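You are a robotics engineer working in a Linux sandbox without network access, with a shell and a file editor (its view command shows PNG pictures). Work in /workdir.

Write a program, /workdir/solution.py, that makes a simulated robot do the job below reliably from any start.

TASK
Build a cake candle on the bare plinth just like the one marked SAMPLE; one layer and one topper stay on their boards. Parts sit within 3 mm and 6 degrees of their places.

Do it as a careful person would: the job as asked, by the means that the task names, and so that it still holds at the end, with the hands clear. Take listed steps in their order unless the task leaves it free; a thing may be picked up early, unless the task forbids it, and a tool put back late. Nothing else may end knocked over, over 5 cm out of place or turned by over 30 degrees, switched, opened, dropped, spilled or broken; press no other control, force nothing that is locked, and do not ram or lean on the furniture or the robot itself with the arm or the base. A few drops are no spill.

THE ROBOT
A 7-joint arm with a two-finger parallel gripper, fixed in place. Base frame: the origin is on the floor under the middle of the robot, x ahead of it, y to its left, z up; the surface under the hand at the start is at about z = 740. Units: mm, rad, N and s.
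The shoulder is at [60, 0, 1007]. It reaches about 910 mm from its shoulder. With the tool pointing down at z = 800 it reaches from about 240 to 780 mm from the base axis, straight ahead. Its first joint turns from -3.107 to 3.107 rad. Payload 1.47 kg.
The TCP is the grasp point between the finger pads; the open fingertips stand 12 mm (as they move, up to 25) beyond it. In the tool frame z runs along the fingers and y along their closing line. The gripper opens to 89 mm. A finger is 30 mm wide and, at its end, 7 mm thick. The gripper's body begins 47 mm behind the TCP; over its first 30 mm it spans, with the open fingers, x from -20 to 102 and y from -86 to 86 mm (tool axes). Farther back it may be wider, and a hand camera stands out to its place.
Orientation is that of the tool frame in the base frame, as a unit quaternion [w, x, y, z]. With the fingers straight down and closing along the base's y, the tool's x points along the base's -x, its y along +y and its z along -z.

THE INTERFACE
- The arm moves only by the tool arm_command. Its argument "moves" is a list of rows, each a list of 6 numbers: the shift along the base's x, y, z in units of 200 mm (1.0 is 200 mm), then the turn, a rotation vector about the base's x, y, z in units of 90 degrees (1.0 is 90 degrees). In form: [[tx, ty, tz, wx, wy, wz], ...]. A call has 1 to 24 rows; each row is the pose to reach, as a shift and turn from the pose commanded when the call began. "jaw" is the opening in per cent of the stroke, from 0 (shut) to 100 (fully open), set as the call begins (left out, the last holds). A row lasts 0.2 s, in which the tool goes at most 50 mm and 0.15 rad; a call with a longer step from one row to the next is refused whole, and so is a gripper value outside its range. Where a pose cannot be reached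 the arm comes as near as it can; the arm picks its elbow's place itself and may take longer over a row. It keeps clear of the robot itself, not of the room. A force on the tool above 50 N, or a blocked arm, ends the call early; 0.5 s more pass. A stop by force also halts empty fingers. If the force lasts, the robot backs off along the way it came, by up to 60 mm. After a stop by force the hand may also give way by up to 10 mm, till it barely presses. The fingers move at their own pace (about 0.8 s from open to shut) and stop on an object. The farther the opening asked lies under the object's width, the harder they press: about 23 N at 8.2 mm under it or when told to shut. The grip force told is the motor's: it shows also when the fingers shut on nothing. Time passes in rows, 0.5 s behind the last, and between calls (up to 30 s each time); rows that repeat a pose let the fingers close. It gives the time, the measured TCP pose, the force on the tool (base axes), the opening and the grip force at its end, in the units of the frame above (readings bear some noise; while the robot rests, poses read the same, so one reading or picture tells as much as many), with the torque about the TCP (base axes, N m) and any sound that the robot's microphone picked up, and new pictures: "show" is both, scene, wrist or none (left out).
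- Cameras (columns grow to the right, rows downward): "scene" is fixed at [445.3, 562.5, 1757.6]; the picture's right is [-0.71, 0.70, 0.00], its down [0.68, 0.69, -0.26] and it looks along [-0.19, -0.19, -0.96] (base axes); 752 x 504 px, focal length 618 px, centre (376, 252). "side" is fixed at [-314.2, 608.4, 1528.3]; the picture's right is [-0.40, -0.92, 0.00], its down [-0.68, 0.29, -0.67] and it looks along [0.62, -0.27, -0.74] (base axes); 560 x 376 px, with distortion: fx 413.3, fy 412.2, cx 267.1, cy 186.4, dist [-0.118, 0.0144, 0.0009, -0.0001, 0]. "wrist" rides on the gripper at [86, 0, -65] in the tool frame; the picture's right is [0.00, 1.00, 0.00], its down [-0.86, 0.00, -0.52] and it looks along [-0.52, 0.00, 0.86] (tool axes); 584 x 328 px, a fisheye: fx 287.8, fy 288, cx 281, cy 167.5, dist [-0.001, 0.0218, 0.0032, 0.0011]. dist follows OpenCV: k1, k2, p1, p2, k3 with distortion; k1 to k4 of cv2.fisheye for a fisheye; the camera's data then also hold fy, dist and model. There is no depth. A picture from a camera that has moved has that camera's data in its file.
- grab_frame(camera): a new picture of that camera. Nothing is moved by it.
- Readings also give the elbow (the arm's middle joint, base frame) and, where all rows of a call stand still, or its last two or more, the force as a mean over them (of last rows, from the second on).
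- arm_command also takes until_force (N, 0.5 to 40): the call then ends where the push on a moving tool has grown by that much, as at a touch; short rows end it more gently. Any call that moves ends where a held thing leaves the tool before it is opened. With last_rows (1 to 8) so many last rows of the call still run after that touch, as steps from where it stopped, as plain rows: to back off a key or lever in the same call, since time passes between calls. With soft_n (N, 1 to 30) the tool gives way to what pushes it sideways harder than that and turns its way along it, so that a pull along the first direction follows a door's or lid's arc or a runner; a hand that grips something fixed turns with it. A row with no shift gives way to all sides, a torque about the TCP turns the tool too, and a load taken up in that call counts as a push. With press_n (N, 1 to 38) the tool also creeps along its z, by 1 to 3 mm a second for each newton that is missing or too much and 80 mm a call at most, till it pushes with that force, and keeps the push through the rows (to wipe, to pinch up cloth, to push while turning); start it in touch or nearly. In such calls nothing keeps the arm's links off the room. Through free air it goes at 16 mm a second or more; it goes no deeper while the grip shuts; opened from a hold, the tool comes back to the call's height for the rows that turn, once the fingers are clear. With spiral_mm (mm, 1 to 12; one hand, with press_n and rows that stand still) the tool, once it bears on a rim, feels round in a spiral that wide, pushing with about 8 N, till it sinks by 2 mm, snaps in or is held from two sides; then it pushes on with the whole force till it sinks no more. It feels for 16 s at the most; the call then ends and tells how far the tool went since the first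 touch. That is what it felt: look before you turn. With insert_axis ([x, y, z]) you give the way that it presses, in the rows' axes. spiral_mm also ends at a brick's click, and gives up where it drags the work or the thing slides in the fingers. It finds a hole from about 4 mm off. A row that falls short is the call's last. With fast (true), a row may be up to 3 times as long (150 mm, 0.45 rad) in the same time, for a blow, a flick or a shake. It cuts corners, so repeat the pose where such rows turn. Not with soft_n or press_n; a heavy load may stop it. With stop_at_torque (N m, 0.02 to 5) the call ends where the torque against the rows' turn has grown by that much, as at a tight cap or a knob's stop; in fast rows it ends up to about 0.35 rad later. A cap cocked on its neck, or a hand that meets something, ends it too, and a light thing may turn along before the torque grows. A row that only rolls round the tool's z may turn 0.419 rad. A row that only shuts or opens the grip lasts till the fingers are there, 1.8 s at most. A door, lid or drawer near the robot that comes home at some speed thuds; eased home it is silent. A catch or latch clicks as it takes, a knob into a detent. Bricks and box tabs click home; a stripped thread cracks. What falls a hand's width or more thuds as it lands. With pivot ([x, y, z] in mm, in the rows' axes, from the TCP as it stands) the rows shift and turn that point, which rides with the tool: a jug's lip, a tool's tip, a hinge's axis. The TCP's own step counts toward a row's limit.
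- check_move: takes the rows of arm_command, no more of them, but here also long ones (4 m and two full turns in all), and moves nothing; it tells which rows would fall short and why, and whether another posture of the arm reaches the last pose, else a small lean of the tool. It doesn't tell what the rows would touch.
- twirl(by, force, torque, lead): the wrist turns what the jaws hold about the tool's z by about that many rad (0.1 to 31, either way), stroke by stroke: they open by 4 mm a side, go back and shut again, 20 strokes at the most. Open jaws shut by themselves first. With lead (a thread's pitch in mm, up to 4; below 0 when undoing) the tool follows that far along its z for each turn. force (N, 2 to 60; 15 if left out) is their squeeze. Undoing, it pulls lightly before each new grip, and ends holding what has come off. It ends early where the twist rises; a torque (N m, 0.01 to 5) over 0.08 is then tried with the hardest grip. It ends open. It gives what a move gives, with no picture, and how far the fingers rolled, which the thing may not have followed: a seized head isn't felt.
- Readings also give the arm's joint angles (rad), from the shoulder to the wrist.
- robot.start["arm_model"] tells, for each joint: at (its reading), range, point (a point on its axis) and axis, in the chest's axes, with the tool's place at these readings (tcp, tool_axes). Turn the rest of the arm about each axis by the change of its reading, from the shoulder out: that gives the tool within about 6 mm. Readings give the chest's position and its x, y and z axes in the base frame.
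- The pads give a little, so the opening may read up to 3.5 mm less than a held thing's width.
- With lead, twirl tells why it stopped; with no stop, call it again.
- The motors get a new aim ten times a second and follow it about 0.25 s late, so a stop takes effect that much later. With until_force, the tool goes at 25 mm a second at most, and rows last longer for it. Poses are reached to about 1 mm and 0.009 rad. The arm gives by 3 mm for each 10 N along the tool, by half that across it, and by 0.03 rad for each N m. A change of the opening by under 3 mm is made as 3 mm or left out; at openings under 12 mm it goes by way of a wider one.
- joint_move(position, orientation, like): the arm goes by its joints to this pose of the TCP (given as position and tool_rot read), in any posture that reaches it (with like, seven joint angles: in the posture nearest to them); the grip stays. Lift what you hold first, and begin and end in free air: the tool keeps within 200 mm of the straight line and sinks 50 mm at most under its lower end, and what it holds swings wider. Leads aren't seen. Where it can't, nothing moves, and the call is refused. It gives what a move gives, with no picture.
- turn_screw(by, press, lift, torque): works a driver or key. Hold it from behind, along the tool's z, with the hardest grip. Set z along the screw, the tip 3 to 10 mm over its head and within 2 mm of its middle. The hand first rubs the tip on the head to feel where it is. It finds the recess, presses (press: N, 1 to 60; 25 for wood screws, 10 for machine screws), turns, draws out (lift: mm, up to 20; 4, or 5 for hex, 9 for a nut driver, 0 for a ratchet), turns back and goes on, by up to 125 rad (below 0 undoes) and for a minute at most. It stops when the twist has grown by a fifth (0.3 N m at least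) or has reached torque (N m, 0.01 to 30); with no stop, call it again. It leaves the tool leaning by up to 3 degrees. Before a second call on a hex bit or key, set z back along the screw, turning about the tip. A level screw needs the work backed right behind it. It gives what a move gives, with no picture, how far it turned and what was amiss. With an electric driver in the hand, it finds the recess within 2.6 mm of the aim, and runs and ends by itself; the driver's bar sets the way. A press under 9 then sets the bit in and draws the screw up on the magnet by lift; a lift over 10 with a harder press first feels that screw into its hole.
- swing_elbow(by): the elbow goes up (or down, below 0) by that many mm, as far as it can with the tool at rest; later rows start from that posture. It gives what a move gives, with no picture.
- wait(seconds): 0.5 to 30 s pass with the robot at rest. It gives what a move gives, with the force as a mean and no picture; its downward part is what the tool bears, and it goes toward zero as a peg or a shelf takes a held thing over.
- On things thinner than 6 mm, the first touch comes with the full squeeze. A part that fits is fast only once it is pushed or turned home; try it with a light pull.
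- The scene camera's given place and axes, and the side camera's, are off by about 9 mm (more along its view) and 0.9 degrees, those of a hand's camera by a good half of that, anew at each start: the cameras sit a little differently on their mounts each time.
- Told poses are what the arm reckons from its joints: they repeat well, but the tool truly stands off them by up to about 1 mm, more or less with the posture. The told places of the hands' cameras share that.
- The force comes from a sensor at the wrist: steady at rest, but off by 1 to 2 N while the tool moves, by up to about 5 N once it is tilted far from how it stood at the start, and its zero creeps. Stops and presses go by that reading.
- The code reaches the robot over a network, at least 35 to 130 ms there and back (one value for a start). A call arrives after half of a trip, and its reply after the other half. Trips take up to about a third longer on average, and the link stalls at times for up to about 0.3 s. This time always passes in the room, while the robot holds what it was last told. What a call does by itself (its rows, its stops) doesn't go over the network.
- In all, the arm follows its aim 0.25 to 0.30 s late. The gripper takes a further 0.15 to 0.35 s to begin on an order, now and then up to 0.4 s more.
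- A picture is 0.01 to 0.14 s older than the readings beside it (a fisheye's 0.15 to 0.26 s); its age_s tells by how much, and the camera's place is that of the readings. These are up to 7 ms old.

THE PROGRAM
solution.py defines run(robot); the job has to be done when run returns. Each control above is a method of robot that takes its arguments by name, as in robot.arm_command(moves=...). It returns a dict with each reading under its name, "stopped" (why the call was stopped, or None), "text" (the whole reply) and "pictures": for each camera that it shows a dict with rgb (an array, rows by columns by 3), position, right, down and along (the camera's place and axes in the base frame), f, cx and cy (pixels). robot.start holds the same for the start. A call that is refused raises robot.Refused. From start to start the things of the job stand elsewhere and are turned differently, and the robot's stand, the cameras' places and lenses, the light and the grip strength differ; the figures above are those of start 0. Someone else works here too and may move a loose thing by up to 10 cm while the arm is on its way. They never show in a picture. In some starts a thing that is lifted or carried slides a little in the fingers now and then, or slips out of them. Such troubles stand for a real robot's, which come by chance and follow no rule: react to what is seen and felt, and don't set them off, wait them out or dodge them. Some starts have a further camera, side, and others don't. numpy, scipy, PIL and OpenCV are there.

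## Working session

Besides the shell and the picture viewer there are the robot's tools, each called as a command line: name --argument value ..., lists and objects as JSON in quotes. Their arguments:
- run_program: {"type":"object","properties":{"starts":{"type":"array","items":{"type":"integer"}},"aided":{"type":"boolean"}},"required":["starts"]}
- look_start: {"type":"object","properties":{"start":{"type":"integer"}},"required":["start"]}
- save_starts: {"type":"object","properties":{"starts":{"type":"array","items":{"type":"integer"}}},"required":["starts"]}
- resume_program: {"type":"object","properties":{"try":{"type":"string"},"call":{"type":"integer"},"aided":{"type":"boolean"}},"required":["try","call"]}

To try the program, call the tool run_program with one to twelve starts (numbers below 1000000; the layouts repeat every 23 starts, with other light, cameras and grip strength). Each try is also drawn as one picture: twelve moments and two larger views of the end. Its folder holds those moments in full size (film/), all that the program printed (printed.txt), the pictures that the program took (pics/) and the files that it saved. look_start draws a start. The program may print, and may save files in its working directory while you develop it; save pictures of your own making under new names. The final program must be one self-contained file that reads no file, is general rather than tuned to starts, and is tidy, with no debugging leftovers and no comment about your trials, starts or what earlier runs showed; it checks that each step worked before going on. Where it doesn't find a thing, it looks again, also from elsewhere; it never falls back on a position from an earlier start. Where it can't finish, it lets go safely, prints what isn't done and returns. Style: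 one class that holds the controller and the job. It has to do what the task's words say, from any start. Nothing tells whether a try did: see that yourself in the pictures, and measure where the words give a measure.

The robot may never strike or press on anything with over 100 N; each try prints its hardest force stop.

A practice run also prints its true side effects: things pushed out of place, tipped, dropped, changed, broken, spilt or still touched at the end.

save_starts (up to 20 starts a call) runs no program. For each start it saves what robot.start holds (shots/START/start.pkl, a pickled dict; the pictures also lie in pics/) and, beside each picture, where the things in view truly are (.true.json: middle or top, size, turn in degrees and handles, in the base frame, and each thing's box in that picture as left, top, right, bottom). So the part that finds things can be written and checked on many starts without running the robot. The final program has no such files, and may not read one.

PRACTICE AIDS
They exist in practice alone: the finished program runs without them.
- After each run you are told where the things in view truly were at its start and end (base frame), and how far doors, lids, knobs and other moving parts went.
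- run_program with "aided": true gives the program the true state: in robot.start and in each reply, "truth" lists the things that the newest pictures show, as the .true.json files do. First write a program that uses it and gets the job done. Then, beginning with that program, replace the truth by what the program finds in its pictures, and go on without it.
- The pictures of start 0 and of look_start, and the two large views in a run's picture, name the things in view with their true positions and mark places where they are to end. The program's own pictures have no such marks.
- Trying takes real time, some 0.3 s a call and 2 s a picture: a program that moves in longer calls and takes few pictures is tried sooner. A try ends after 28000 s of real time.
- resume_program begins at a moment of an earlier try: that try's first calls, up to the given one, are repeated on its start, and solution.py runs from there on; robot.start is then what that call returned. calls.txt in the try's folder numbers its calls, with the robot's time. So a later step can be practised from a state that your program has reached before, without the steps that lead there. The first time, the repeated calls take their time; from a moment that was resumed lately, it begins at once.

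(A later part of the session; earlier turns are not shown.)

```bash
cd /workdir && ls && ls src runs && cat src/s0.py src/s1.py
```

```text
build.py
cal0.py
col1.py
col2.py
core.py
data.py
geo.py
lay.py
lib0.py
m004.npy
mont.py
pics
rec.py
runs
sh.py
shots
solution.py
src
start0
t1.py
t10.py
t2.py
t3.py
t4.py
t5.py
t6.py
t7.py
t8.py
t9.py
tr.py
v
runs:
003_start21
004_start0
005_start3
006_start3
007_start0
007_start1
007_start10
007_start17
007_start2
007_start21
007_start4
007_start5
007_start6
007_start7
007_start8
007_start9
009_start100
009_start101
009_start102
009_start103
009_start104
009_start105
009_start106
009_start107
009_start108
009_start109
009_start110
009_start113
010_start111
010_start114
010_start115

src:
s0.py
s1.py
s2.py
s3.py
s4.py
"""Builds a copy of the sample cake candle on the bare plinth.

Lengths are in mm, angles in rad, and a pose is a 4 x 4 matrix in the base frame. A part's
origin is the middle of the face that it stands on, with z up and x along its longer side.
"""
import functools
import itertools
from types import SimpleNamespace as Record

import cv2
import numpy as np
from scipy import ndimage, optimize
from scipy.spatial.transform import Rotation

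# The arm and the hand.
STROKE = 89.0
STRAIGHTEST_ELBOW = 0.68
CAMERA_DOWN = 0.54          # the tool's pitch at which the wrist camera looks straight down
MAP_STEP = 2.5

# The kit.
TABLE_HEIGHT = 740.0
BOARD = np.array([168.0, 296.0, 12.0])
PLINTH = np.array([172.0, 80.0, 16.0])
LAYER = np.array([136.0, 50.0, 12.0])
WICKS = (-26.0, 26.0)
WICK_LENGTH = 87.0
PEG_HOLES = (0.0, -52.0, 52.0)
PEG_LENGTH = 9.0
LAYER_COUNT = 5

LAYERS = ("brown", "pink", "yellow", "cream", "white", "green")
PEGGED = ("heart", "strawberry", "macaron", "blueberry")

# Logarithms of brightness, red/green and blue/green, less those of the grey table.
COLOURS = {
    "brown": (-0.7, 0.33, -0.19), "pink": (0.1, 0.42, 0.15), "yellow": (-0.1, 0.19, -0.82),
    "cream": (0.3, 0.07, -0.21), "white": (0.3, 0.02, -0.01), "green": (-0.1, -0.23, -0.36),
    "heart": (-0.2, 0.76, 0.34), "strawberry": (-0.8, 1.2, -0.08), "macaron": (0.0, 0.27, 0.49),
    "blueberry": (-0.6, -0.22, 0.46), "swirl": (0.0, 0.055, -0.1),
    "wood": (-0.7, 0.31, -0.26), "table": (0.0, 0.0, 0.0),
}
# Radius against height of the round toppers, and of the heart's foot.
PROFILES = {
    "swirl": ((7.5, 0), (10.2, 2), (11, 4.5), (9.8, 8.5), (7.8, 12.5), (3.6, 18)),
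    "strawberry": ((5.5, 0), (8.8, 3), (10.4, 8), (9.8, 13), (7.4, 18.5), (2.8, 24)),
    "macaron": ((8.5, 0), (10.8, 2.5), (10.8, 14.5), (8, 17), (2, 18)),
    "blueberry": ((4.5, 0), (8, 3.5), (9.4, 8.5), (8.6, 13), (6.5, 16.5)),
    "heart": ((6.3, 0), (6.3, 2)),
}
# The tilts at which a topper comes to rest when it isn't upright.
RESTING_TILTS = {"swirl": (90, 128), "strawberry": (101,), "macaron": (90, 180),
                 "blueberry": (100, 150, 180), "heart": (92,)}

UP = np.array([0.0, 0.0, 1.0])
MOTIONS = np.eye(6)
OUTWARD = np.array([(np.cos(angle), np.sin(angle)) for angle in np.radians(range(0, 360, 8))])


class Unfinished(Exception):
    """A step of the job cannot be done."""


def shift(x=0.0, y=0.0, z=0.0):
    frame = np.eye(4)
    frame[:3, 3] = x, y, z
    return frame


def turn(x=0.0, y=0.0, z=0.0):
    frame = np.eye(4)
    frame[:3, :3] = cv2.Rodrigues(np.array([x, y, z], float))[0]
    return frame


def pose(axes, position):
    frame = shift(*position)
    frame[:3, :3] = axes
    return frame


def apply(frame, points):
    return np.asarray(points) @ frame[:3, :3].T + frame[:3, 3]


def offset(start, goal):
    """The shift and the rotation vector, in base axes, that lead from one pose to another."""
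    rotation = Rotation.from_matrix(goal[:3, :3] @ start[:3, :3].T)
    return goal[:3, 3] - start[:3, 3], rotation.as_rotvec()


def gap(first, second):
    return np.linalg.norm(first[:3, 3] - second[:3, 3])


def heading(frame):
    return np.arctan2(frame[1, 0], frame[0, 0])


def tilt(frame):
    return np.arccos(np.clip(frame[2, 2], -1, 1))


def direction(angle):
    return np.stack([np.cos(angle), np.sin(angle), np.zeros_like(angle)], -1)


def circle(count):
    return direction(np.arange(count) * 2 * np.pi / count)


def grid(*axes):
    return np.stack(np.meshgrid(*axes, indexing="ij"), -1).astype(float)


def peak(score):
    """The row and column of a map's maximum, to a fraction of a cell; None if on the border."""
    row, column = np.unravel_index(score.argmax(), score.shape)
    if not (0 < row < score.shape[0] - 1 and 0 < column < score.shape[1] - 1):
        return None
    before, middle, after = np.c_[score[row - 1:row + 2, column], score[row, column - 1:column + 2]]
    return (row, column) + (before - after) / (2 * (before + after - 2 * middle) - 1e-12)


def box_points(low, high, step):
    """Points on the faces of a box."""
    counts = np.ceil(np.subtract(high, low) / step).astype(int) + 1
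    points = grid(*map(np.linspace, low, high, counts)).reshape(-1, 3)
    return points[((points == low) | (points == high)).any(1)]


def fingertip(opening):
    """How far the fingertips stand beyond the TCP."""
    return np.sqrt(55.0 ** 2 - (opening / 2 - 9.035) ** 2) - 30.04


def hand_boxes(opening):
    """The hand as boxes (low corner, high corner) in the tool frame, the fingers first."""
    half, tip = opening / 2, fingertip(opening)
    one_side = np.array([[(-15, half, tip - 14), (15, half + 8, tip)],
                         [(-15, half, tip - 36), (15, half + 16, tip - 14)],
                         [(-20, half, -47), (20, half + 42, tip - 36)]])
    other_side = np.sort(one_side * (1, -1, 1), axis=1)
    body = [[(-20, -86, -77), (102, 86, -47)], [(-45, -86, -290), (110, 86, -77)]]
    return np.concatenate([one_side, other_side, body])


@functools.lru_cache(None)
def shape(kind):
    """Points on a part's surface, in its own frame."""
    if kind in LAYERS:
        points = box_points(LAYER * (-0.5, -0.5, 0), LAYER * (0.5, 0.5, 1), 4)
        return points[np.linalg.norm(np.maximum(np.abs(points[:, :2]) - (58, 15), 0), axis=1) < 11]
    radii, heights = np.transpose(PROFILES[kind])
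    levels = np.union1d(heights, np.arange(0, heights[-1], 3))
    rings = [circle(24) * np.interp(level, heights, radii) + level * UP for level in levels]
    if kind == "heart":
        rings += [circle(24)[:, [0, 2, 1]] * 6 + (x, y, 17) for x in (-5.6, 5.6) for y in (-6, 6)]
    if kind in PEGGED:
        rings += [circle(12) * radius - UP * PEG_LENGTH * share
                  for radius, share in ((3.5, 0.4), (3.5, 0.85), (2.4, 1))]
    return np.concatenate(rings)


def key_points(kind):
    """What is looked for in a picture: a layer's wick holes, or the middle of a topper."""
    return grid(WICKS, [0], LAYER[2:]).reshape(2, 3) if kind in LAYERS else np.array([10 * UP])


def likeness(colours, kind):
    """From 0 to 1, how well colours suit a kind of thing, lit or shaded; 0 where unseen."""
    light, *tint = COLOURS[kind]
    hue = np.linalg.norm(colours[..., 1:] - tint, axis=-1) / (0.03 + 0.2 * np.hypot(*tint))
    shade = np.maximum(np.abs(colours[..., 0] - light + 0.15) - 0.55, 0) / 0.2
    return np.nan_to_num(np.exp(-(hue ** 2 + shade ** 2) / 2))


def ring_mean(image, inner, outer, step, side=(0, 0)):
    """The mean over a ring round each cell of a map, or over the ring's half on one side."""
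    span = np.arange(-int(outer / step), int(outer / step) + 1) * step
    cells = grid(span, span)
    radius = np.linalg.norm(cells, axis=-1)
    ring = (inner <= radius) & (radius <= outer) & (cells @ side >= 0)
    return cv2.filter2D(np.float32(image), -1, np.float32(ring / ring.sum()))


class CakeBuilder:
    """The arm's controller and the job."""

    def __init__(self, robot):
        self.robot = robot
        self.state = robot.start
        self.arm = robot.start["arm_model"]
        self.chest = pose(np.transpose(self.state["chest axes"]), self.state["chest position"])
        self.shoulder = apply(self.chest, self.arm["point"][1])
        self.lens = robot.start["pictures"]["wrist"]
        axes = np.transpose([self.lens[axis] for axis in ("right", "down", "along")])
        camera = pose(Rotation.from_matrix(axes).as_matrix(), self.lens["position"])
        self.mount = np.linalg.inv(self.tool) @ camera
        self.table = TABLE_HEIGHT
        self.table_colour = np.zeros(3, np.float32)
        self.plinth = self.sample = self.granite = None
        self.boards, self.parts, self.steps = [], [], []

    # ---------------------------------------------------------------- the arm

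    @property
    def tool(self):
        w, x, y, z = self.state["tool_rot"]
        return pose(Rotation.from_quat([x, y, z, w]).as_matrix(), self.state["position"])

    def bearing(self, point):
        return np.arctan2(point[1] - self.shoulder[1], point[0] - self.shoulder[0])

    def forward(self, joints):
        """The tool's pose and the Jacobian at these joint angles."""
        frame, points, axes = self.chest, [], []
        changes = joints - self.arm["at"]
        for point, axis, change in zip(self.arm["point"], self.arm["axis"], changes):
            points.append(apply(frame, point))
            axes.append(frame[:3, :3] @ axis)
            joint = turn(*np.multiply(axis, change))
            joint[:3, 3] = point - joint[:3, :3] @ point
            frame = frame @ joint
        tool = frame @ pose(np.transpose(self.arm["tool_axes"]), self.arm["tcp"])
        return tool, np.c_[np.cross(axes, tool[:3, 3] - points), axes].T

    def solve(self, goal):
        """Joint angles that reach a pose with the elbow up and room to spare, or None."""
        low, high = np.transpose(self.arm["range"])
        weights = np.repeat([1 / 300, 1], 3)
        for wrist_roll in (0.0, 2.2, -2.2):
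            joints = np.array([self.bearing(goal[:3, 3]), 0.4, 0, 1.8, wrist_roll, 1.2, 0])
            joints[6] = heading(np.linalg.inv(self.forward(joints)[0]) @ goal)
            for _ in range(20):
                tool, jacobian = self.forward(joints)
                error = np.concatenate(offset(tool, goal)) * weights
                if np.linalg.norm(error) < 1e-3:
                    joints = (joints + np.pi) % (2 * np.pi) - np.pi
                    if joints[5] > 0.3 and np.all((low + 0.06 < joints) & (joints < high - 0.06)):
                        return joints
                    break
                jacobian = np.delete(jacobian, 2, axis=1) * weights[:, None]
                step = np.linalg.solve(jacobian.T @ jacobian + 1e-4 * np.eye(6), jacobian.T @ error)
                joints += np.insert(step, 2, 0) / max(1, np.abs(step).max() / 0.6)
                joints[3] = max(joints[3], STRAIGHTEST_ELBOW)
        return None

    def command(self, poses, **options):
        here = self.tool
        offsets = (offset(here, goal) for goal in poses)
        rows = [np.r_[way / 200, rotation / (np.pi / 2)].tolist() for way, rotation in offsets]
        self.state = self.robot.arm_command(moves=rows, **options)

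    def move(self, *goals, pace=40.0, settle=2, **options):
        """Goes through the goals on straight lines, by at most `pace` a row."""
        poses, start = [], self.tool
        for goal in goals:
            way, rotation = offset(start, goal)
            rows = int(max(np.linalg.norm(way) / pace, np.linalg.norm(rotation) / 0.125)) + 1
            for share in np.linspace(0, 1, rows + 1)[1:]:
                axes = (turn(*rotation * share) @ start)[:3, :3]
                poses.append(pose(axes, start[:3, 3] + way * share))
            start = goal
        poses += [start] * settle
        for first in range(0, len(poses), 24):
            self.command(poses[first:first + 24], **options)
            if self.state["stopped"]:
                return

    def set_opening(self, opening):
        self.command([self.tool] * 3, jaw=float(np.clip(100 * opening / STROKE, 0, 100)))

    def repose(self, goal, joints):
        """Goes to a pose by the joints, so as to arrive in the given posture."""
        x, y, z, w = Rotation.from_matrix(goal[:3, :3]).as_quat()
        self.state = self.robot.joint_move(position=goal[:3, 3].tolist(),
                                           orientation=[w, x, y, z], like=joints.tolist())

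    def route(self, goal, joints):
        """Poses on the straight line to a goal that turn the tool the way its joints allow."""
        here, start = self.tool[:3, 3], np.array(self.state["joint angles"])
        legs = int(np.abs(joints - start).max() / 1.2) + 1
        return [pose(self.forward(start + (joints - start) * share)[0][:3, :3],
                     here + (goal[:3, 3] - here) * share)
                for share in np.linspace(0, 1, legs + 1)[1:-1]] + [goal]
```

```bash
cd /workdir && cat src/s2.py src/s3.py
```

```text
    # ---------------------------------------------------------------- the wrist camera

    def photograph(self):
        """A view whose pixels hold the logarithms of brightness, red/green and blue/green."""
        rgb = self.robot.grab_frame(camera="wrist")["pictures"]["wrist"]["rgb"]
        light = np.log(cv2.GaussianBlur(rgb.astype(np.float32), (0, 0), 0.5) + 4)
        red, green, blue = light.transpose(2, 0, 1)
        image = np.dstack([light.mean(2), red - green, blue - green])
        return Record(tool=self.tool, opening=self.state["gripper_width"], image=image)

    def project(self, view, points):
        local = apply(np.linalg.inv(view.tool @ self.mount), points)
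        radius = np.hypot(local[..., 0], local[..., 1]) + 1e-9
        angle = np.arctan2(radius, local[..., 2])
        bent = angle * np.polyval([*self.lens["dist"][::-1], 1], angle ** 2) / radius
        focal, centre = (self.lens["f"], self.lens["fy"]), (self.lens["cx"], self.lens["cy"])
        return local[..., :2] * bent[..., None] * focal + centre

    def pixel_colours(self, view, pixels):
        """The colours of these pixels, relative to the table's; NaN where unseen."""
        rows = np.float32(pixels).reshape(len(pixels), -1, 2)
        seen = cv2.remap(view.image, rows, None, cv2.INTER_LINEAR, borderValue=(np.nan,) * 3)
        return seen.reshape(*pixels.shape[:-1], 3) - self.table_colour

    def colours(self, view, points):
        return self.pixel_colours(view, self.project(view, points))

    def eye(self, view):
        return apply(view.tool, self.mount[:3, 3])

    def rays(self, view, pixels):
        """The camera's place and the unit directions of these pixels."""
        focal, centre = (self.lens["f"], self.lens["fy"]), (self.lens["cx"], self.lens["cy"])
        plane = (pixels - centre) / focal
        angle = bent = np.linalg.norm(plane, axis=-1, keepdims=True) + 1e-9
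        for _ in range(6):
            angle = bent / np.polyval([*self.lens["dist"][::-1], 1], angle ** 2)
        local = np.concatenate([plane * np.sin(angle) / bent, np.cos(angle)], -1)
        camera = view.tool @ self.mount
        return camera[:3, 3], local @ camera[:3, :3].T

    def ground_points(self, view, pixels, height):
        eye, rays = self.rays(view, pixels)
        return eye + rays * (height - eye[2]) / rays[..., 2:]

    def without(self, view, *things, fingers=True):
        """A copy of a view in which the fingers and these convex clouds of points are unseen."""
        image, clouds = view.image.copy(), list(things)
        if fingers:
            for low, high in hand_boxes(view.opening)[[0, 1, 3, 4]]:
                clouds.append(apply(view.tool, box_points(low - 8, high + 8, 12)))
        for cloud in clouds:
            outline = cv2.convexHull(np.int32(self.project(view, cloud).round()))
            cv2.fillConvexPoly(image, outline, (np.nan,) * 3)
        return Record(tool=view.tool, opening=view.opening, image=image)

    def camera_pose(self, eye, bearing, pitch=CAMERA_DOWN):
        """The tool pose that puts the camera at `eye`, or as near to it as the arm can."""
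        inward = -direction(self.bearing(eye))
        for back, less in itertools.product(range(0, 400, 20), (0.0, 0.15, 0.3)):
            goal = turn(z=bearing) @ turn(x=np.pi) @ turn(y=pitch - less)
            goal[:3, 3] = eye + back * inward - goal[:3, :3] @ self.mount[:3, 3]
            if self.solve(goal) is not None:
                return goal
        raise Unfinished("a viewpoint is out of reach")

    # ---------------------------------------------------------------- plinths and boards

    def mosaic(self, views, height):
        """A map of the views at one height: its points and their colours, rows along x."""
        eyes = np.array([self.eye(view) for view in views])
        low, high = eyes.min(0) - 300, eyes.max(0) + 300
        points = grid(np.arange(low[0], high[0], MAP_STEP), np.arange(low[1], high[1], MAP_STEP),
                      [height])[:, :, 0]
        colours = np.full(points.shape, np.nan, np.float32)
        nearest = np.full(points.shape[:2], np.inf)
        for view, eye in zip(views, eyes):
            seen = self.colours(self.without(view), points)
            distance = np.linalg.norm(points - eye, axis=-1)
            better = (distance < nearest) & np.isfinite(seen[..., 0])
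            colours[better], nearest[better] = seen[better], distance[better]
        return points, colours

    @staticmethod
    def find_slab(points, evidence, size, border):
        """The rectangle with the most evidence along its inside edge and the least outside."""
        reach = np.arange(-1, 1.001, MAP_STEP / 200) * 200
        cells, best = grid(reach, reach, [0])[:, :, 0], (-np.inf, None)
        for yaw in np.radians(np.arange(0, 180, 4)):
            out = (np.abs(apply(turn(z=-yaw), cells)) - size / 2)[..., :2].max(-1)
            inside, around = (-border < out) & (out < 0), (0 < out) & (out < 14)
            kernel = np.float32(inside / inside.sum() - around / around.sum())
            score = cv2.filter2D(np.float32(evidence), -1, kernel, borderType=cv2.BORDER_CONSTANT)
            if score.max() > best[0]:
                best = score.max(), shift(*points.reshape(-1, 3)[score.argmax()]) @ turn(z=yaw)
        return best

    def find_plinth(self, views):
        """The rough pose of the bare plinth's top: a whole rectangle of grey speckle."""
        points, colours = self.mosaic(views, self.table + PLINTH[2])
        light = np.nan_to_num(colours[..., 0])
        speckle = np.sqrt(np.abs(cv2.cornerMinEigenVal(light, 3)))
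        grey = (np.linalg.norm(colours[..., 1:], axis=-1) < 0.15) & (light > -1.0)
        evidence = np.clip(speckle / 0.04 - 0.6, 0, 1) * grey
        return self.find_slab(points, evidence, PLINTH, 40)

    def texture(self, view, frame, size, step):
        """The view's fine pattern of brightness on the xy plane of a frame; zero where unseen."""
        axes = [np.arange(-side / 2, side / 2 + 0.01, step) for side in size]
        light = self.colours(view, apply(frame, grid(*axes, [0])[:, :, 0]))[..., 0]
        seen = np.isfinite(light)

        def blurred(radius):
            total = cv2.GaussianBlur(np.nan_to_num(light), (0, 0), radius / step)
            return total / (cv2.GaussianBlur(np.float32(seen), (0, 0), radius / step) + 1e-6)

        return np.where(seen, blurred(0.6) - blurred(3.0), 0)

    def match_granite(self, views, top, slack):
        """Pixels at which pairs of views show the same spots of the plinth's top."""
        step, half, size = 0.5, 20, np.array([240, 150])
        slack, matches = int(slack / step), []
        maps = [self.texture(self.without(view), top, size, step) for view in views]
        spots = grid(np.arange(-66, 67, 22), (-22, 0, 22)).reshape(-1, 2)
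        for first, second in itertools.combinations(range(len(views)), 2):
            pairs = []
            for spot in spots:
                row, column = np.int32((spot + size / 2) / step)
                patch, area = (maps[index][row - r:row + r + 1, column - r:column + r + 1]
                               for index, r in ((first, half), (second, half + slack)))
                score = cv2.matchTemplate(area, patch, cv2.TM_CCOEFF_NORMED)
                found = peak(score)
                if patch.all() and score.max() > 0.6 and found is not None:
                    pairs.append([[*spot, 0], [*(spot + (found - slack) * step), 0]])
            if len(pairs) >= 4:
                points = apply(top, pairs)
                matches.append([(views[index], self.project(views[index], points[:, side]))
                                for side, index in enumerate((first, second))])
        return matches

    def calibrate(self, views, top):
        """Finds the camera's mount and the height at which all views of the granite agree."""
        def disagreement(change, mount, matches):
            self.mount = mount @ shift(*change[:3]) @ turn(*change[3:6] / 100)
            spots = [[self.ground_points(view, pixels, top[2, 3] + change[6])
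                      for view, pixels in match] for match in matches]
            return np.concatenate([(first - second)[:, :2].ravel() for first, second in spots])

        for slack in (26, 4, 2):
            mount, matches = self.mount, self.match_granite(views, top, slack)
            if len(matches) < len(views):
                return None
            fit = optimize.least_squares(disagreement, np.zeros(7), loss="cauchy",
                                         f_scale=slack / 8, args=(mount, matches))
            error = np.median(np.abs(disagreement(fit.x, mount, matches)))
            top = shift(z=fit.x[6]) @ top
        self.dbg = error, len(matches)
        return top if error < 0.5 else None

    def find_wicks(self, views, top):
        """The exact pose of the plinth's top, from its two cream wicks over the grey stone."""
        heights = np.arange(20, WICK_LENGTH - 5, 6)
        for slack, step in ((24, 1.0), (7, 0.35)):
            span, feet = np.arange(-slack, slack + 0.01, step), []
            for along in WICKS:
                points = apply(top, grid(span + along, span, heights))
                cream = [-self.colours(view, points)[..., 2] for view in views]
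                votes = np.nan_to_num(np.clip(cream, 0.02, 0.1)).mean((0, 3))
                votes = cv2.GaussianBlur(votes, (0, 0), 1.5 / step)
                if peak(votes) is None or votes.max() < 0.045:
                    return None
                feet.append(apply(top, [*(peak(votes) * step - slack + (along, 0)), 0]))
            line = feet[1] - feet[0]
            top = shift(*np.mean(feet, 0)) @ turn(z=np.arctan2(line[1], line[0]))
        self.dbg += np.linalg.norm(line), votes.max()
        return top if abs(np.linalg.norm(line) - np.ptp(WICKS)) < 1.5 else None
```

```bash
cd /workdir && cat src/s4.py build.py rec.py col2.py data.py t9.py
```

```text
    # ---------------------------------------------------------------- parts

    def sightings(self, kind, view, height):
        """The key points of all that looks like a kind of part, as if they lay at this height."""
        step, eye = 1.25, self.eye(view)
        span = np.arange(-230, 230, step)
        points = grid(eye[0] + span, eye[1] + span, [height])[:, :, 0]
        colours = self.colours(view, points)
        alike = likeness(colours, kind)
        if kind in LAYERS:
            light = np.nan_to_num(colours[..., 0])
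            around = [ring_mean(light, 6, 10, step, side) for side in circle(4)[:, :2]]
            score = (np.min(around, 0) - ring_mean(light, 0, 4, step)) * 2.5
            score *= ring_mean(alike, 6, 14, step) > 0.4
        else:
            score = ring_mean(alike, 0, 8, step) - ring_mean(alike, 19, 24, step)
        tops = (score > 0.35) & (score == ndimage.maximum_filter(score, 15))
        spots = points[tops][np.argsort(-score[tops])][:30]
        if kind not in LAYERS:
            return list(spots[:, None])
        pairs = [np.array(pair) for pair in itertools.combinations(spots, 2)]
        scores = np.array([self.layer_score(kind, view, *pair) for pair in pairs])
        return [pairs[index] for index in np.argsort(-scores) if scores[index] > 0.75]

    def layer_score(self, kind, view, first, second):
        """The share of a layer's face that has an even wax colour, were these its wick holes."""
        line = (second - first) / np.ptp(WICKS)
        if abs(np.linalg.norm(line) - 1) > 0.2:
            return 0
        top = pose(np.c_[line, np.cross(UP, line), UP], (first + second) / 2)
        spots = grid(np.linspace(-60, 60, 21), (-19, -14, -9, 9, 14, 19), [0])
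        face = self.colours(view, apply(top, spots))[:, :, 0]
        tint = np.median(np.nan_to_num(face[..., 1:]), (0, 1))
        if min(LAYERS + ("wood",), key=lambda k: np.linalg.norm(tint - COLOURS[k][1:])) != kind:
            return 0
        even = np.abs(np.diff(face[..., 0], axis=0)).max(1) < 0.15
        return np.mean(likeness(face, kind) > 0.4) * (3 + even.mean()) / 4

    def silhouette(self, kind, view, middle):
        """The pixels of a topper's colour round a point."""
        scale = self.lens["f"] / np.linalg.norm(middle - self.eye(view))
        span = np.arange(-27, 27, 0.25)
        cells = grid(span, span)
        pixels = self.project(view, middle) + cells * scale
        tints = self.pixel_colours(view, pixels)[..., 1:]
        own, table, wood = (np.linalg.norm(tints - COLOURS[name][1:], axis=-1)
                            for name in (kind, "table", "wood"))
        mask = (own < table) & (own < wood) & (own < max(np.hypot(*COLOURS[kind][1:]) / 2, 0.14))
        brush = cv2.getStructuringElement(cv2.MORPH_ELLIPSE, (11, 11))
        labels, _ = ndimage.label(cv2.morphologyEx(np.uint8(mask), cv2.MORPH_OPEN, brush))
        near = labels[np.linalg.norm(cells, axis=-1) < 8]
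        return pixels[np.isin(labels, near[near > 0])]

    def topper_edges(self, kind, view, frame, extents):
        """A topper's outermost points, their directions, and how far its silhouette is off."""
        points = shape(kind)
        points = apply(frame, points[points[:, 2] >= 0] if tilt(frame) < 0.6 else points)
        reach = self.project(view, points) @ OUTWARD.T
        return points[reach.argmax(0)], OUTWARD, extents - reach.max(0), np.ones(len(OUTWARD))

    def layer_edges(self, kind, view, frame, reach):
        """Points on a layer's outline and hole rims, their normals, and the edges seen nearby."""
        edges = [((x * 68, y, 11.5), (x, 0, 0)) for x in (-1, 1) for y in range(-14, 15, 4)]
        edges += [((x, y * 25, 11.5), (0, y, 0)) for y in (-1, 1) for x in range(-56, 57, 7)]
        edges += [(hole + 4.5 * out, -out) for hole in key_points(kind) for out in circle(20)]
        points, outward = np.transpose(edges, (1, 0, 2))
        eye = apply(np.linalg.inv(frame), self.eye(view))
        points[(((eye - points) * outward).sum(1) > 0) & (points[:, 2] < LAYER[2]), 2] = 0.5
        pixels, along, out = (self.project(view, apply(frame, points + way))
                              for way in (0, np.cross(UP, outward), outward))
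        normals = (along - pixels)[:, ::-1] * (1, -1)
        normals *= np.sign(((out - pixels) * normals).sum(1, keepdims=True))
        normals /= np.linalg.norm(normals, axis=1, keepdims=True)
        steps = np.linspace(-reach, reach, 25)[:, None]
        wax, inner, outer = (self.pixel_colours(view, pixels[:, None] + normals[:, None] * way)
                             for way in (steps - 2.5, steps - 0.8, steps + 0.8))
        change = np.linalg.norm((np.exp(outer - wax) - np.exp(inner - wax)) * (1, 2, 2), axis=-1)
        strength = change * likeness(wax, kind)
        weights = np.nan_to_num(strength * np.exp(-(steps.T / reach) ** 2)) ** 4 + 1e-15
        offsets = weights @ steps[:, 0] / weights.sum(1)
        return apply(frame, points), normals, offsets, np.tanh(strength.max(1) / 0.1)

    def fit(self, kind, views, frame, motions, extents=None):
        """Moves a part's pose onto its edges in the views; gives the pose and the fit's quality.

        The motions are rows of shifts along, and turns about, the axes of the part's frame.
        """
        middle = key_points(kind).mean(0)
        motions = motions / np.repeat([1, np.ptp(shape(kind)[:, 0]) / 2], 3)
        if kind not in LAYERS and extents is None:
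            extents = self.extents(kind, views, apply(frame, middle))

        def moved(by):
            return frame @ shift(*middle + by[:3]) @ turn(*by[3:]) @ shift(*-middle)

        for reach in np.geomspace(6, 2, 7):
            rows = []
            nudges = [moved(motion / 10) @ np.linalg.inv(frame) for motion in motions]
            for index, view in enumerate(views):
                points, normals, *seen = (
                    self.layer_edges(kind, view, frame, reach) if kind in LAYERS
                    else self.topper_edges(kind, view, frame, extents[index]))
                flow = self.project(view, np.array([apply(nudge, points) for nudge in nudges]))
                slopes = 10 * ((flow - self.project(view, points)) * normals).sum(-1).T
                rows.append(np.column_stack([slopes, *seen]))
            rows = np.concatenate(rows)
            known = rows[np.isfinite(rows).all(1)]
            slopes, offsets, strength = known[:, :-2], known[:, -2], known[:, -1]
            change = np.zeros(len(motions))
            for _ in range(3):
                miss = offsets - slopes @ change
                weighted = slopes.T * strength ** 2 / (1 + (miss * 2.5 / reach) ** 2)
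                change = np.linalg.solve(weighted @ slopes + 0.1 * np.eye(len(change)),
                                         weighted @ offsets)
            frame = moved(change @ motions)
        self.miss = miss
        return frame, np.sum(strength / (1 + miss ** 2)) / max(len(known), len(rows) / 2)

    def extents(self, kind, views, middle):
        """How far a topper's silhouette reaches in all directions of each view."""
        masks = [self.silhouette(kind, view, middle) for view in views]
        return [(mask @ OUTWARD.T).max(0) if len(mask) else np.nan for mask in masks]

    def triangulate(self, views, points):
        """Where the lines from the views' cameras through their points meet."""
        eyes = np.array([self.eye(view) for view in views])
        rays = points - eyes
        across = np.eye(3) - np.einsum("ni,nj->nij", rays, rays / (rays ** 2).sum(1)[:, None])
        return np.linalg.solve(across.sum(0), np.einsum("nij,nj->i", across, eyes))

    def measure_layer(self, kind, views, sightings):
        """A layer's pose, flat or aslant, from its holes in each view; and the fit's quality."""
        way = np.diff(sightings[0], axis=0)
        pairs = [pair[::1 if np.vdot(np.diff(pair, axis=0), way) > 0 else -1] for pair in sightings]
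        holes = np.array([self.triangulate(views, hole) for hole in np.swapaxes(pairs, 0, 1)])
        x, y, z = holes[1] - holes[0]
        top = shift(*holes.mean(0)) @ turn(z=np.arctan2(y, x))
        flat = self.fit(kind, views, top @ shift(z=-LAYER[2]), MOTIONS[[0, 1, 2, 5]])
        top = top @ turn(y=-np.arctan2(z, np.hypot(x, y)))
        aslant = max((self.fit(kind, views, top @ turn(x=roll) @ shift(z=-LAYER[2]), MOTIONS)
                      for roll in (0, -0.25, 0.25, -0.5, 0.5)), key=lambda fit: fit[1])
        self.dbg = round(flat[1], 2), round(aslant[1], 2), round(np.degrees(tilt(aslant[0])))
        return aslant if aslant[1] > flat[1] + 0.04 and tilt(aslant[0]) > 0.06 else flat

    def measure_topper(self, kind, views, sightings, yaw):
        """A topper's pose, upright or fallen, from its middle in each view; and the quality."""
        middle = self.triangulate(views, np.concatenate(sightings))
        extents, yaws = self.extents(kind, views, middle), yaw + np.arange(8) * np.pi / 4

        def best(rest, yaws, turns):
            rest = turn(x=np.radians(rest)) @ shift(*-key_points(kind)[0])
            motions = np.r_[MOTIONS[:3], [[0, 0, 0, *rest[2, :3]]] * turns or np.zeros((0, 6))]
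            return max((self.fit(kind, views, shift(*middle) @ turn(z=yaw) @ rest, motions, extents)
                        for yaw in yaws), key=lambda fit: fit[1])

        upright = best(0, yaws[:4], True) if kind == "heart" else best(0, yaws[:1], False)
        fallen = max((best(rest, yaws, True) for rest in RESTING_TILTS[kind]), key=lambda f: f[1])
        leaning = self.fit(kind, views, fallen[0], MOTIONS, extents)
        self.dbg = [(round(q, 2), round(np.degrees(tilt(f)))) for f, q in (upright, fallen, leaning)]
        if max(fallen[1], leaning[1] - 0.1) < upright[1]:
            return upright
        return leaning if leaning[1] > fallen[1] + 0.05 else fallen

import sys,glob
parts=sorted(glob.glob('src/s[0-9].py'))
core=''.join(open(p).read() for p in parts)
open('core.py','w').write(core)
extra=''.join(open(f).read() for f in sys.argv[1:])
open('solution.py','w').write(core+extra)


import pickle as _pk
class Rec:
    """dev: records every call"""
    def __init__(s, robot):
        s.r=robot; s.start=robot.start; s.Refused=robot.Refused; s.tag=''; s.log=[dict(call='start',args={},tag='',reply=robot.start)]
    def __getattr__(s, name):
        f=getattr(s.r,name)
        def g(**k):
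            try: r=f(**k)
            except s.Refused as e:
                s.log.append(dict(call=name,args=k,tag=s.tag,refused=str(e),reply={})); raise
            s.log.append(dict(call=name,args=k,tag=s.tag,reply=r)); return r
        return g
    def save(s): _pk.dump(s.log,open('log.pkl','wb'))
def run(robot):
    r=Rec(robot); b=CakeBuilder(r); K={}
    def upd(x):
        for t in x.get('truth',[]):
            n=t['name']
            if n=='cream swirl':
                n=next((k for k in K if k.startswith('sw') and np.linalg.norm(np.subtract(K[k]['centre'],t['centre']))<20),'sw%d'%sum(k.startswith('sw') for k in K))
            K[n]=t
    upd(robot.start)
    def go(goal):
        j=b.solve(goal)
        if abs(b.state['joint angles'][2])>0.4: b.repose(goal,j); b.move(goal)
        else: b.move(*b.route(goal,j))
        if gap(b.tool,goal)>3: print('short',r.tag,gap(b.tool,goal),b.state['joint angles'])
    def see(tag,goal):
        r.tag=tag; go(goal); b.photograph(); upd(r.log[-1]['reply'])
    def pol(az,rad,z): return np.array([60+rad*np.cos(az),rad*np.sin(az),z])
    try:
        sc=robot.start['pictures']['scene']; mid=b.bearing(sc['position']+sc['along']*(740-sc['position'][2])/sc['along'][2])
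        for rad,azs in((530,(-.45,0,.45)),(740,(.42,0,-.42))):
            for a in azs: see('survey',b.camera_pose(pol(mid+a,rad,1050),mid+a))
        c=np.array(K['cake plinth']['centre']); az=b.bearing(c)
        for dh,pitch,lat,H in((0,.54,70,215),(-1.2,0,0,185),(-2.4,0,0,200),(0,-.15,0,200),(0,.54,-70,215),(1.2,.3,0,205),(2.4,0,0,185)):
            h=az+dh
            see('calib',b.camera_pose(np.r_[c[:2],756+H]+direction(h)*H*np.tan(.54-pitch)+lat*direction(h+np.pi/2),h,pitch))
        rng=np.random.default_rng(int(c[0]))
        def up(p,h): 
            g=shift(*p)@turn(z=h)@turn(x=np.pi)
            return g if np.cos(h-b.bearing(p))>0 else g@turn(z=np.pi)
        def drop(n,w,zt,spot,H,moving,dh):
            t=K[n]; c=np.array(t['centre']); h=np.radians(t['yaw']); z0=t['foot_top_z'][0]
            if t['tilt']<30 and 'wax' in n[:3]: z0+=9
            r.tag='pick'; go(up([c[0],c[1],890],h)); b.set_opening(w+14); g=up([c[0],c[1],z0+zt+fingertip(w)],h); b.move(g); b.set_opening(0); b.move(shift(z=110)@g)
            if b.state['gripper_width']<5: print(n,'missed'); b.set_opening(89); return
            d=direction(rng.uniform(0,6.28)); g=up([spot[0],spot[1],740+H+zt+fingertip(w)],h+dh)
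            if b.solve(g) is None: print('far');b.set_opening(89);return
            go(shift(*(-d*50*moving+[0,0,max(0,130-H)]))@g); b.move(shift(*(-d*50*moving))@g)
            b.move(shift(*(d*60*moving))@g,pace=25,settle=5,jaw=100)
            b.move(pose(b.tool[:3,:3],[*b.tool[:2,3],900]))
            see('drop0:'+n,b.camera_pose(np.r_[spot[:2],1020],b.bearing(spot)))
            cand=[t for t in r.log[-1]['reply']['truth'] if t['name']==K[n]['name']]
            if not cand: print(n,'gone'); return
            K[n]=t=min(cand,key=lambda t:np.linalg.norm(np.subtract(t['centre'][:2],spot[:2]))); c=np.array(t['centre']); az=b.bearing(c); keep=dict(K)
            print(n[-10:],'H',H,'mv',moving,'went',int(np.linalg.norm(c[:2]-spot[:2])),'tilt',t['tilt'],t['foot_top_z'])
            for s in(-70,70): see('drop:'+n,b.camera_pose(np.r_[c[:2],972]+s*direction(az+np.pi/2),az))
            K.update(keep)
        pl=np.array(K['cake plinth']['centre']); a0=b.bearing(pl)
        tops=[k for k in K if k[:3]=='wax' or k[:2]=='sw']
        for k,n in enumerate(tops):
            drop(n,13 if 'heart' in n else 22,3,pol(a0-.3+.12*k,440+30*(k%2),0),[130,45][(k+int(c[0]))%2],int(rng.random()<.7),rng.uniform(-1,1))
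        for n,m in(('pink wax layer','cream wax layer'),('yellow wax layer','white wax layer')):
            p=np.array(K[m]['centre'])*.55+.45*np.array(K[n]['centre']); drop(n,50,2,p,70,0,rng.uniform(-.6,.6))
    finally:
        r.save()
import pickle,glob,importlib,numpy as np,cv2,time
from core import *
from mont import mont
np.set_printoptions(suppress=True,precision=2,linewidth=170)
class Fake:
    def grab_frame(s,camera): return s.reply
def load(run,cls=CakeBuilder):
    L=pickle.load(open(glob.glob(f'runs/{run}/log.pkl')[0],'rb'))
    f=Fake(); f.start=L[0]['reply']; b=cls(f); V=[]; K={}
    for i,e in enumerate(L):
        r=e['reply']
        if 'tool_rot' in r: b.state=r
        for t in r.get('truth',[]):
            n=t['name']
            if n=='cream swirl':
                n=next((k for k in K if k.startswith('sw') and np.linalg.norm(np.subtract(K[k]['centre'],t['centre']))<150),'sw%d'%sum(k.startswith('sw') for k in K))
            K[n]=t
        if e['call']=='grab_frame':
            f.reply=r; v=b.photograph(); v.tag=e['tag']; v.rgb=r['pictures']['wrist']['rgb']; v.truth=dict(K); v.raw=r.get('truth',[]); v.call=i; v.state=b.state; V.append(v)
    return b,V,K
def rgb(c):
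    l,a,bb=np.moveaxis(np.nan_to_num(c,nan=-3),-1,0); g=l-(a+bb)/3
    return np.clip(np.exp(np.stack([g+a,g,g+bb],-1))*150,0,255).astype(np.uint8)
def err(P,t,dz=0):
    return np.r_[P[:3,3]+[0,0,dz]-t['centre'],(np.degrees(heading(P))-t['yaw']+90)%180-90]
R9=sorted(p[5:] for p in glob.glob('runs/009_*'))
def prep(run,verbose=False,cls=CakeBuilder):
    b,V,K=load(run,cls); S=[v for v in V if v.tag=='survey']; t=time.time()
    b.table_colour=np.median(np.concatenate([v.image[40:210:4,100:-100:4].reshape(-1,3) for v in S]),0)
    import os
    if os.path.exists(f'runs/{run}/cal.pkl') and not verbose:
        b.mount,b.plinth=pickle.load(open(f'runs/{run}/cal.pkl','rb')); b.table=b.plinth[2,3]-16; return b,V,K
    sc,P=b.find_plinth(S); m0=b.mount; C=[v for v in V if v.tag=='calib']
    T=b.calibrate(C+S,P); W=b.find_wicks(C,T); d=offset(m0,b.mount)
    if verbose: print(run[-3:],np.round(sc,2),err(P,K['cake plinth'],35).round(),d[0].round(1),np.degrees(d[1]).round(1),np.round(b.dbg,2),err(W,K['cake plinth'],35),round(time.time()-t,1))
    b.plinth=W; b.table=W[2,3]-16; pickle.dump((b.mount,W),open(f'runs/{run}/cal.pkl','wb'))
    return b,V,K
R10=sorted(p[5:] for p in glob.glob('runs/010_*'))
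def crop(b,v,c,span=50,res=0.3,axis=None):
    eye=(v.tool@b.mount)[:3,3]; d=(c-eye)/np.linalg.norm(c-eye); u=(v.tool@b.mount)[:3,0]; u=u-d*(u@d); u/=np.linalg.norm(u); w=np.cross(d,u)
    g=grid(np.arange(-span/2,span/2,res),np.arange(-span/2,span/2,res)); return rgb(b.colours(v,c+g[...,:1]*w+g[...,1:]*u))
def dropped(V):
    for i,v in enumerate(V):
        if v.tag.startswith('drop0:'):
            n=v.tag[6:]; name='cream swirl' if n[:2]=='sw' else n
            if i+2>=len(V) or not V[i+1].tag.startswith('drop:'): continue
            mid=np.mean([(w.tool[:3,3]+40*direction(heading(w.tool))) for w in V[i+1:i+3]],0)
            t=min([t for t in V[i+2].raw if t['name']==name],key=lambda t:np.linalg.norm((t['centre']-mid)[:2]))
            yield name,t,V[i+1:i+3]
from data import *
import collections,sys
def kind_of(n): return 'swirl' if 'sw' in n else n.split()[0] if 'layer' in n else n.split()[1]
def test(b,kind,t,vs):
    c=np.array(t['centre']); S=[]
    for v in vs:
        s=b.sightings(kind,v,763); s=[x for x in s if np.linalg.norm((x.mean(0)-c)[:2])<45]
        if not s: return None
        S.append(s[0] if kind in LAYERS else min(s,key=lambda x:np.linalg.norm((x.mean(0)-c)[:2])))
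    F,q=b.measure_layer(kind,vs,S) if kind in LAYERS else b.measure_topper(kind,vs,S,0.); z=shape(kind)[:,2]
    e=err(F@shift(z=(z.min()+z.max())/2),t)
    return e,q,F
if __name__=='__main__':
  E=collections.defaultdict(list); t0=time.time()
  for run in R9:
    b,V,K=prep(run)
    for n in K:
        vs=[v for v in V if v.tag=='part:'+n]
        if not vs: continue
        k=kind_of(n); r=test(b,k,K[n],vs)
        if r is None: print(run,n,'not seen'); continue
        if tilt(r[2])>0.01: print(run,n,'tilt',np.degrees(tilt(r[2])).round(),np.array(b.dbg).tolist())
        E[k].append(np.r_[r[0][:3],r[0][3]*(k in LAYERS or k=='heart'),r[1]])
  for k,v in E.items(): print('%-10s'%k,len(v),'mean',np.mean(v,0),'max',np.abs(v).max(0)[:4],'minq',np.min(v,0)[4].round(2))
  print(time.time()-t0)
  for run in R10:
    b,V,K=prep(run)
    for n,t,vs in dropped(V):
        k=kind_of(n); r=test(b,k,t,vs)
        print(run[-3:],k,t['tilt'],*(['not seen'] if r is None else [np.degrees(tilt(r[2])).round(),r[0][:3].round(1),round(r[1],2),np.array(b.dbg).tolist()]))
```

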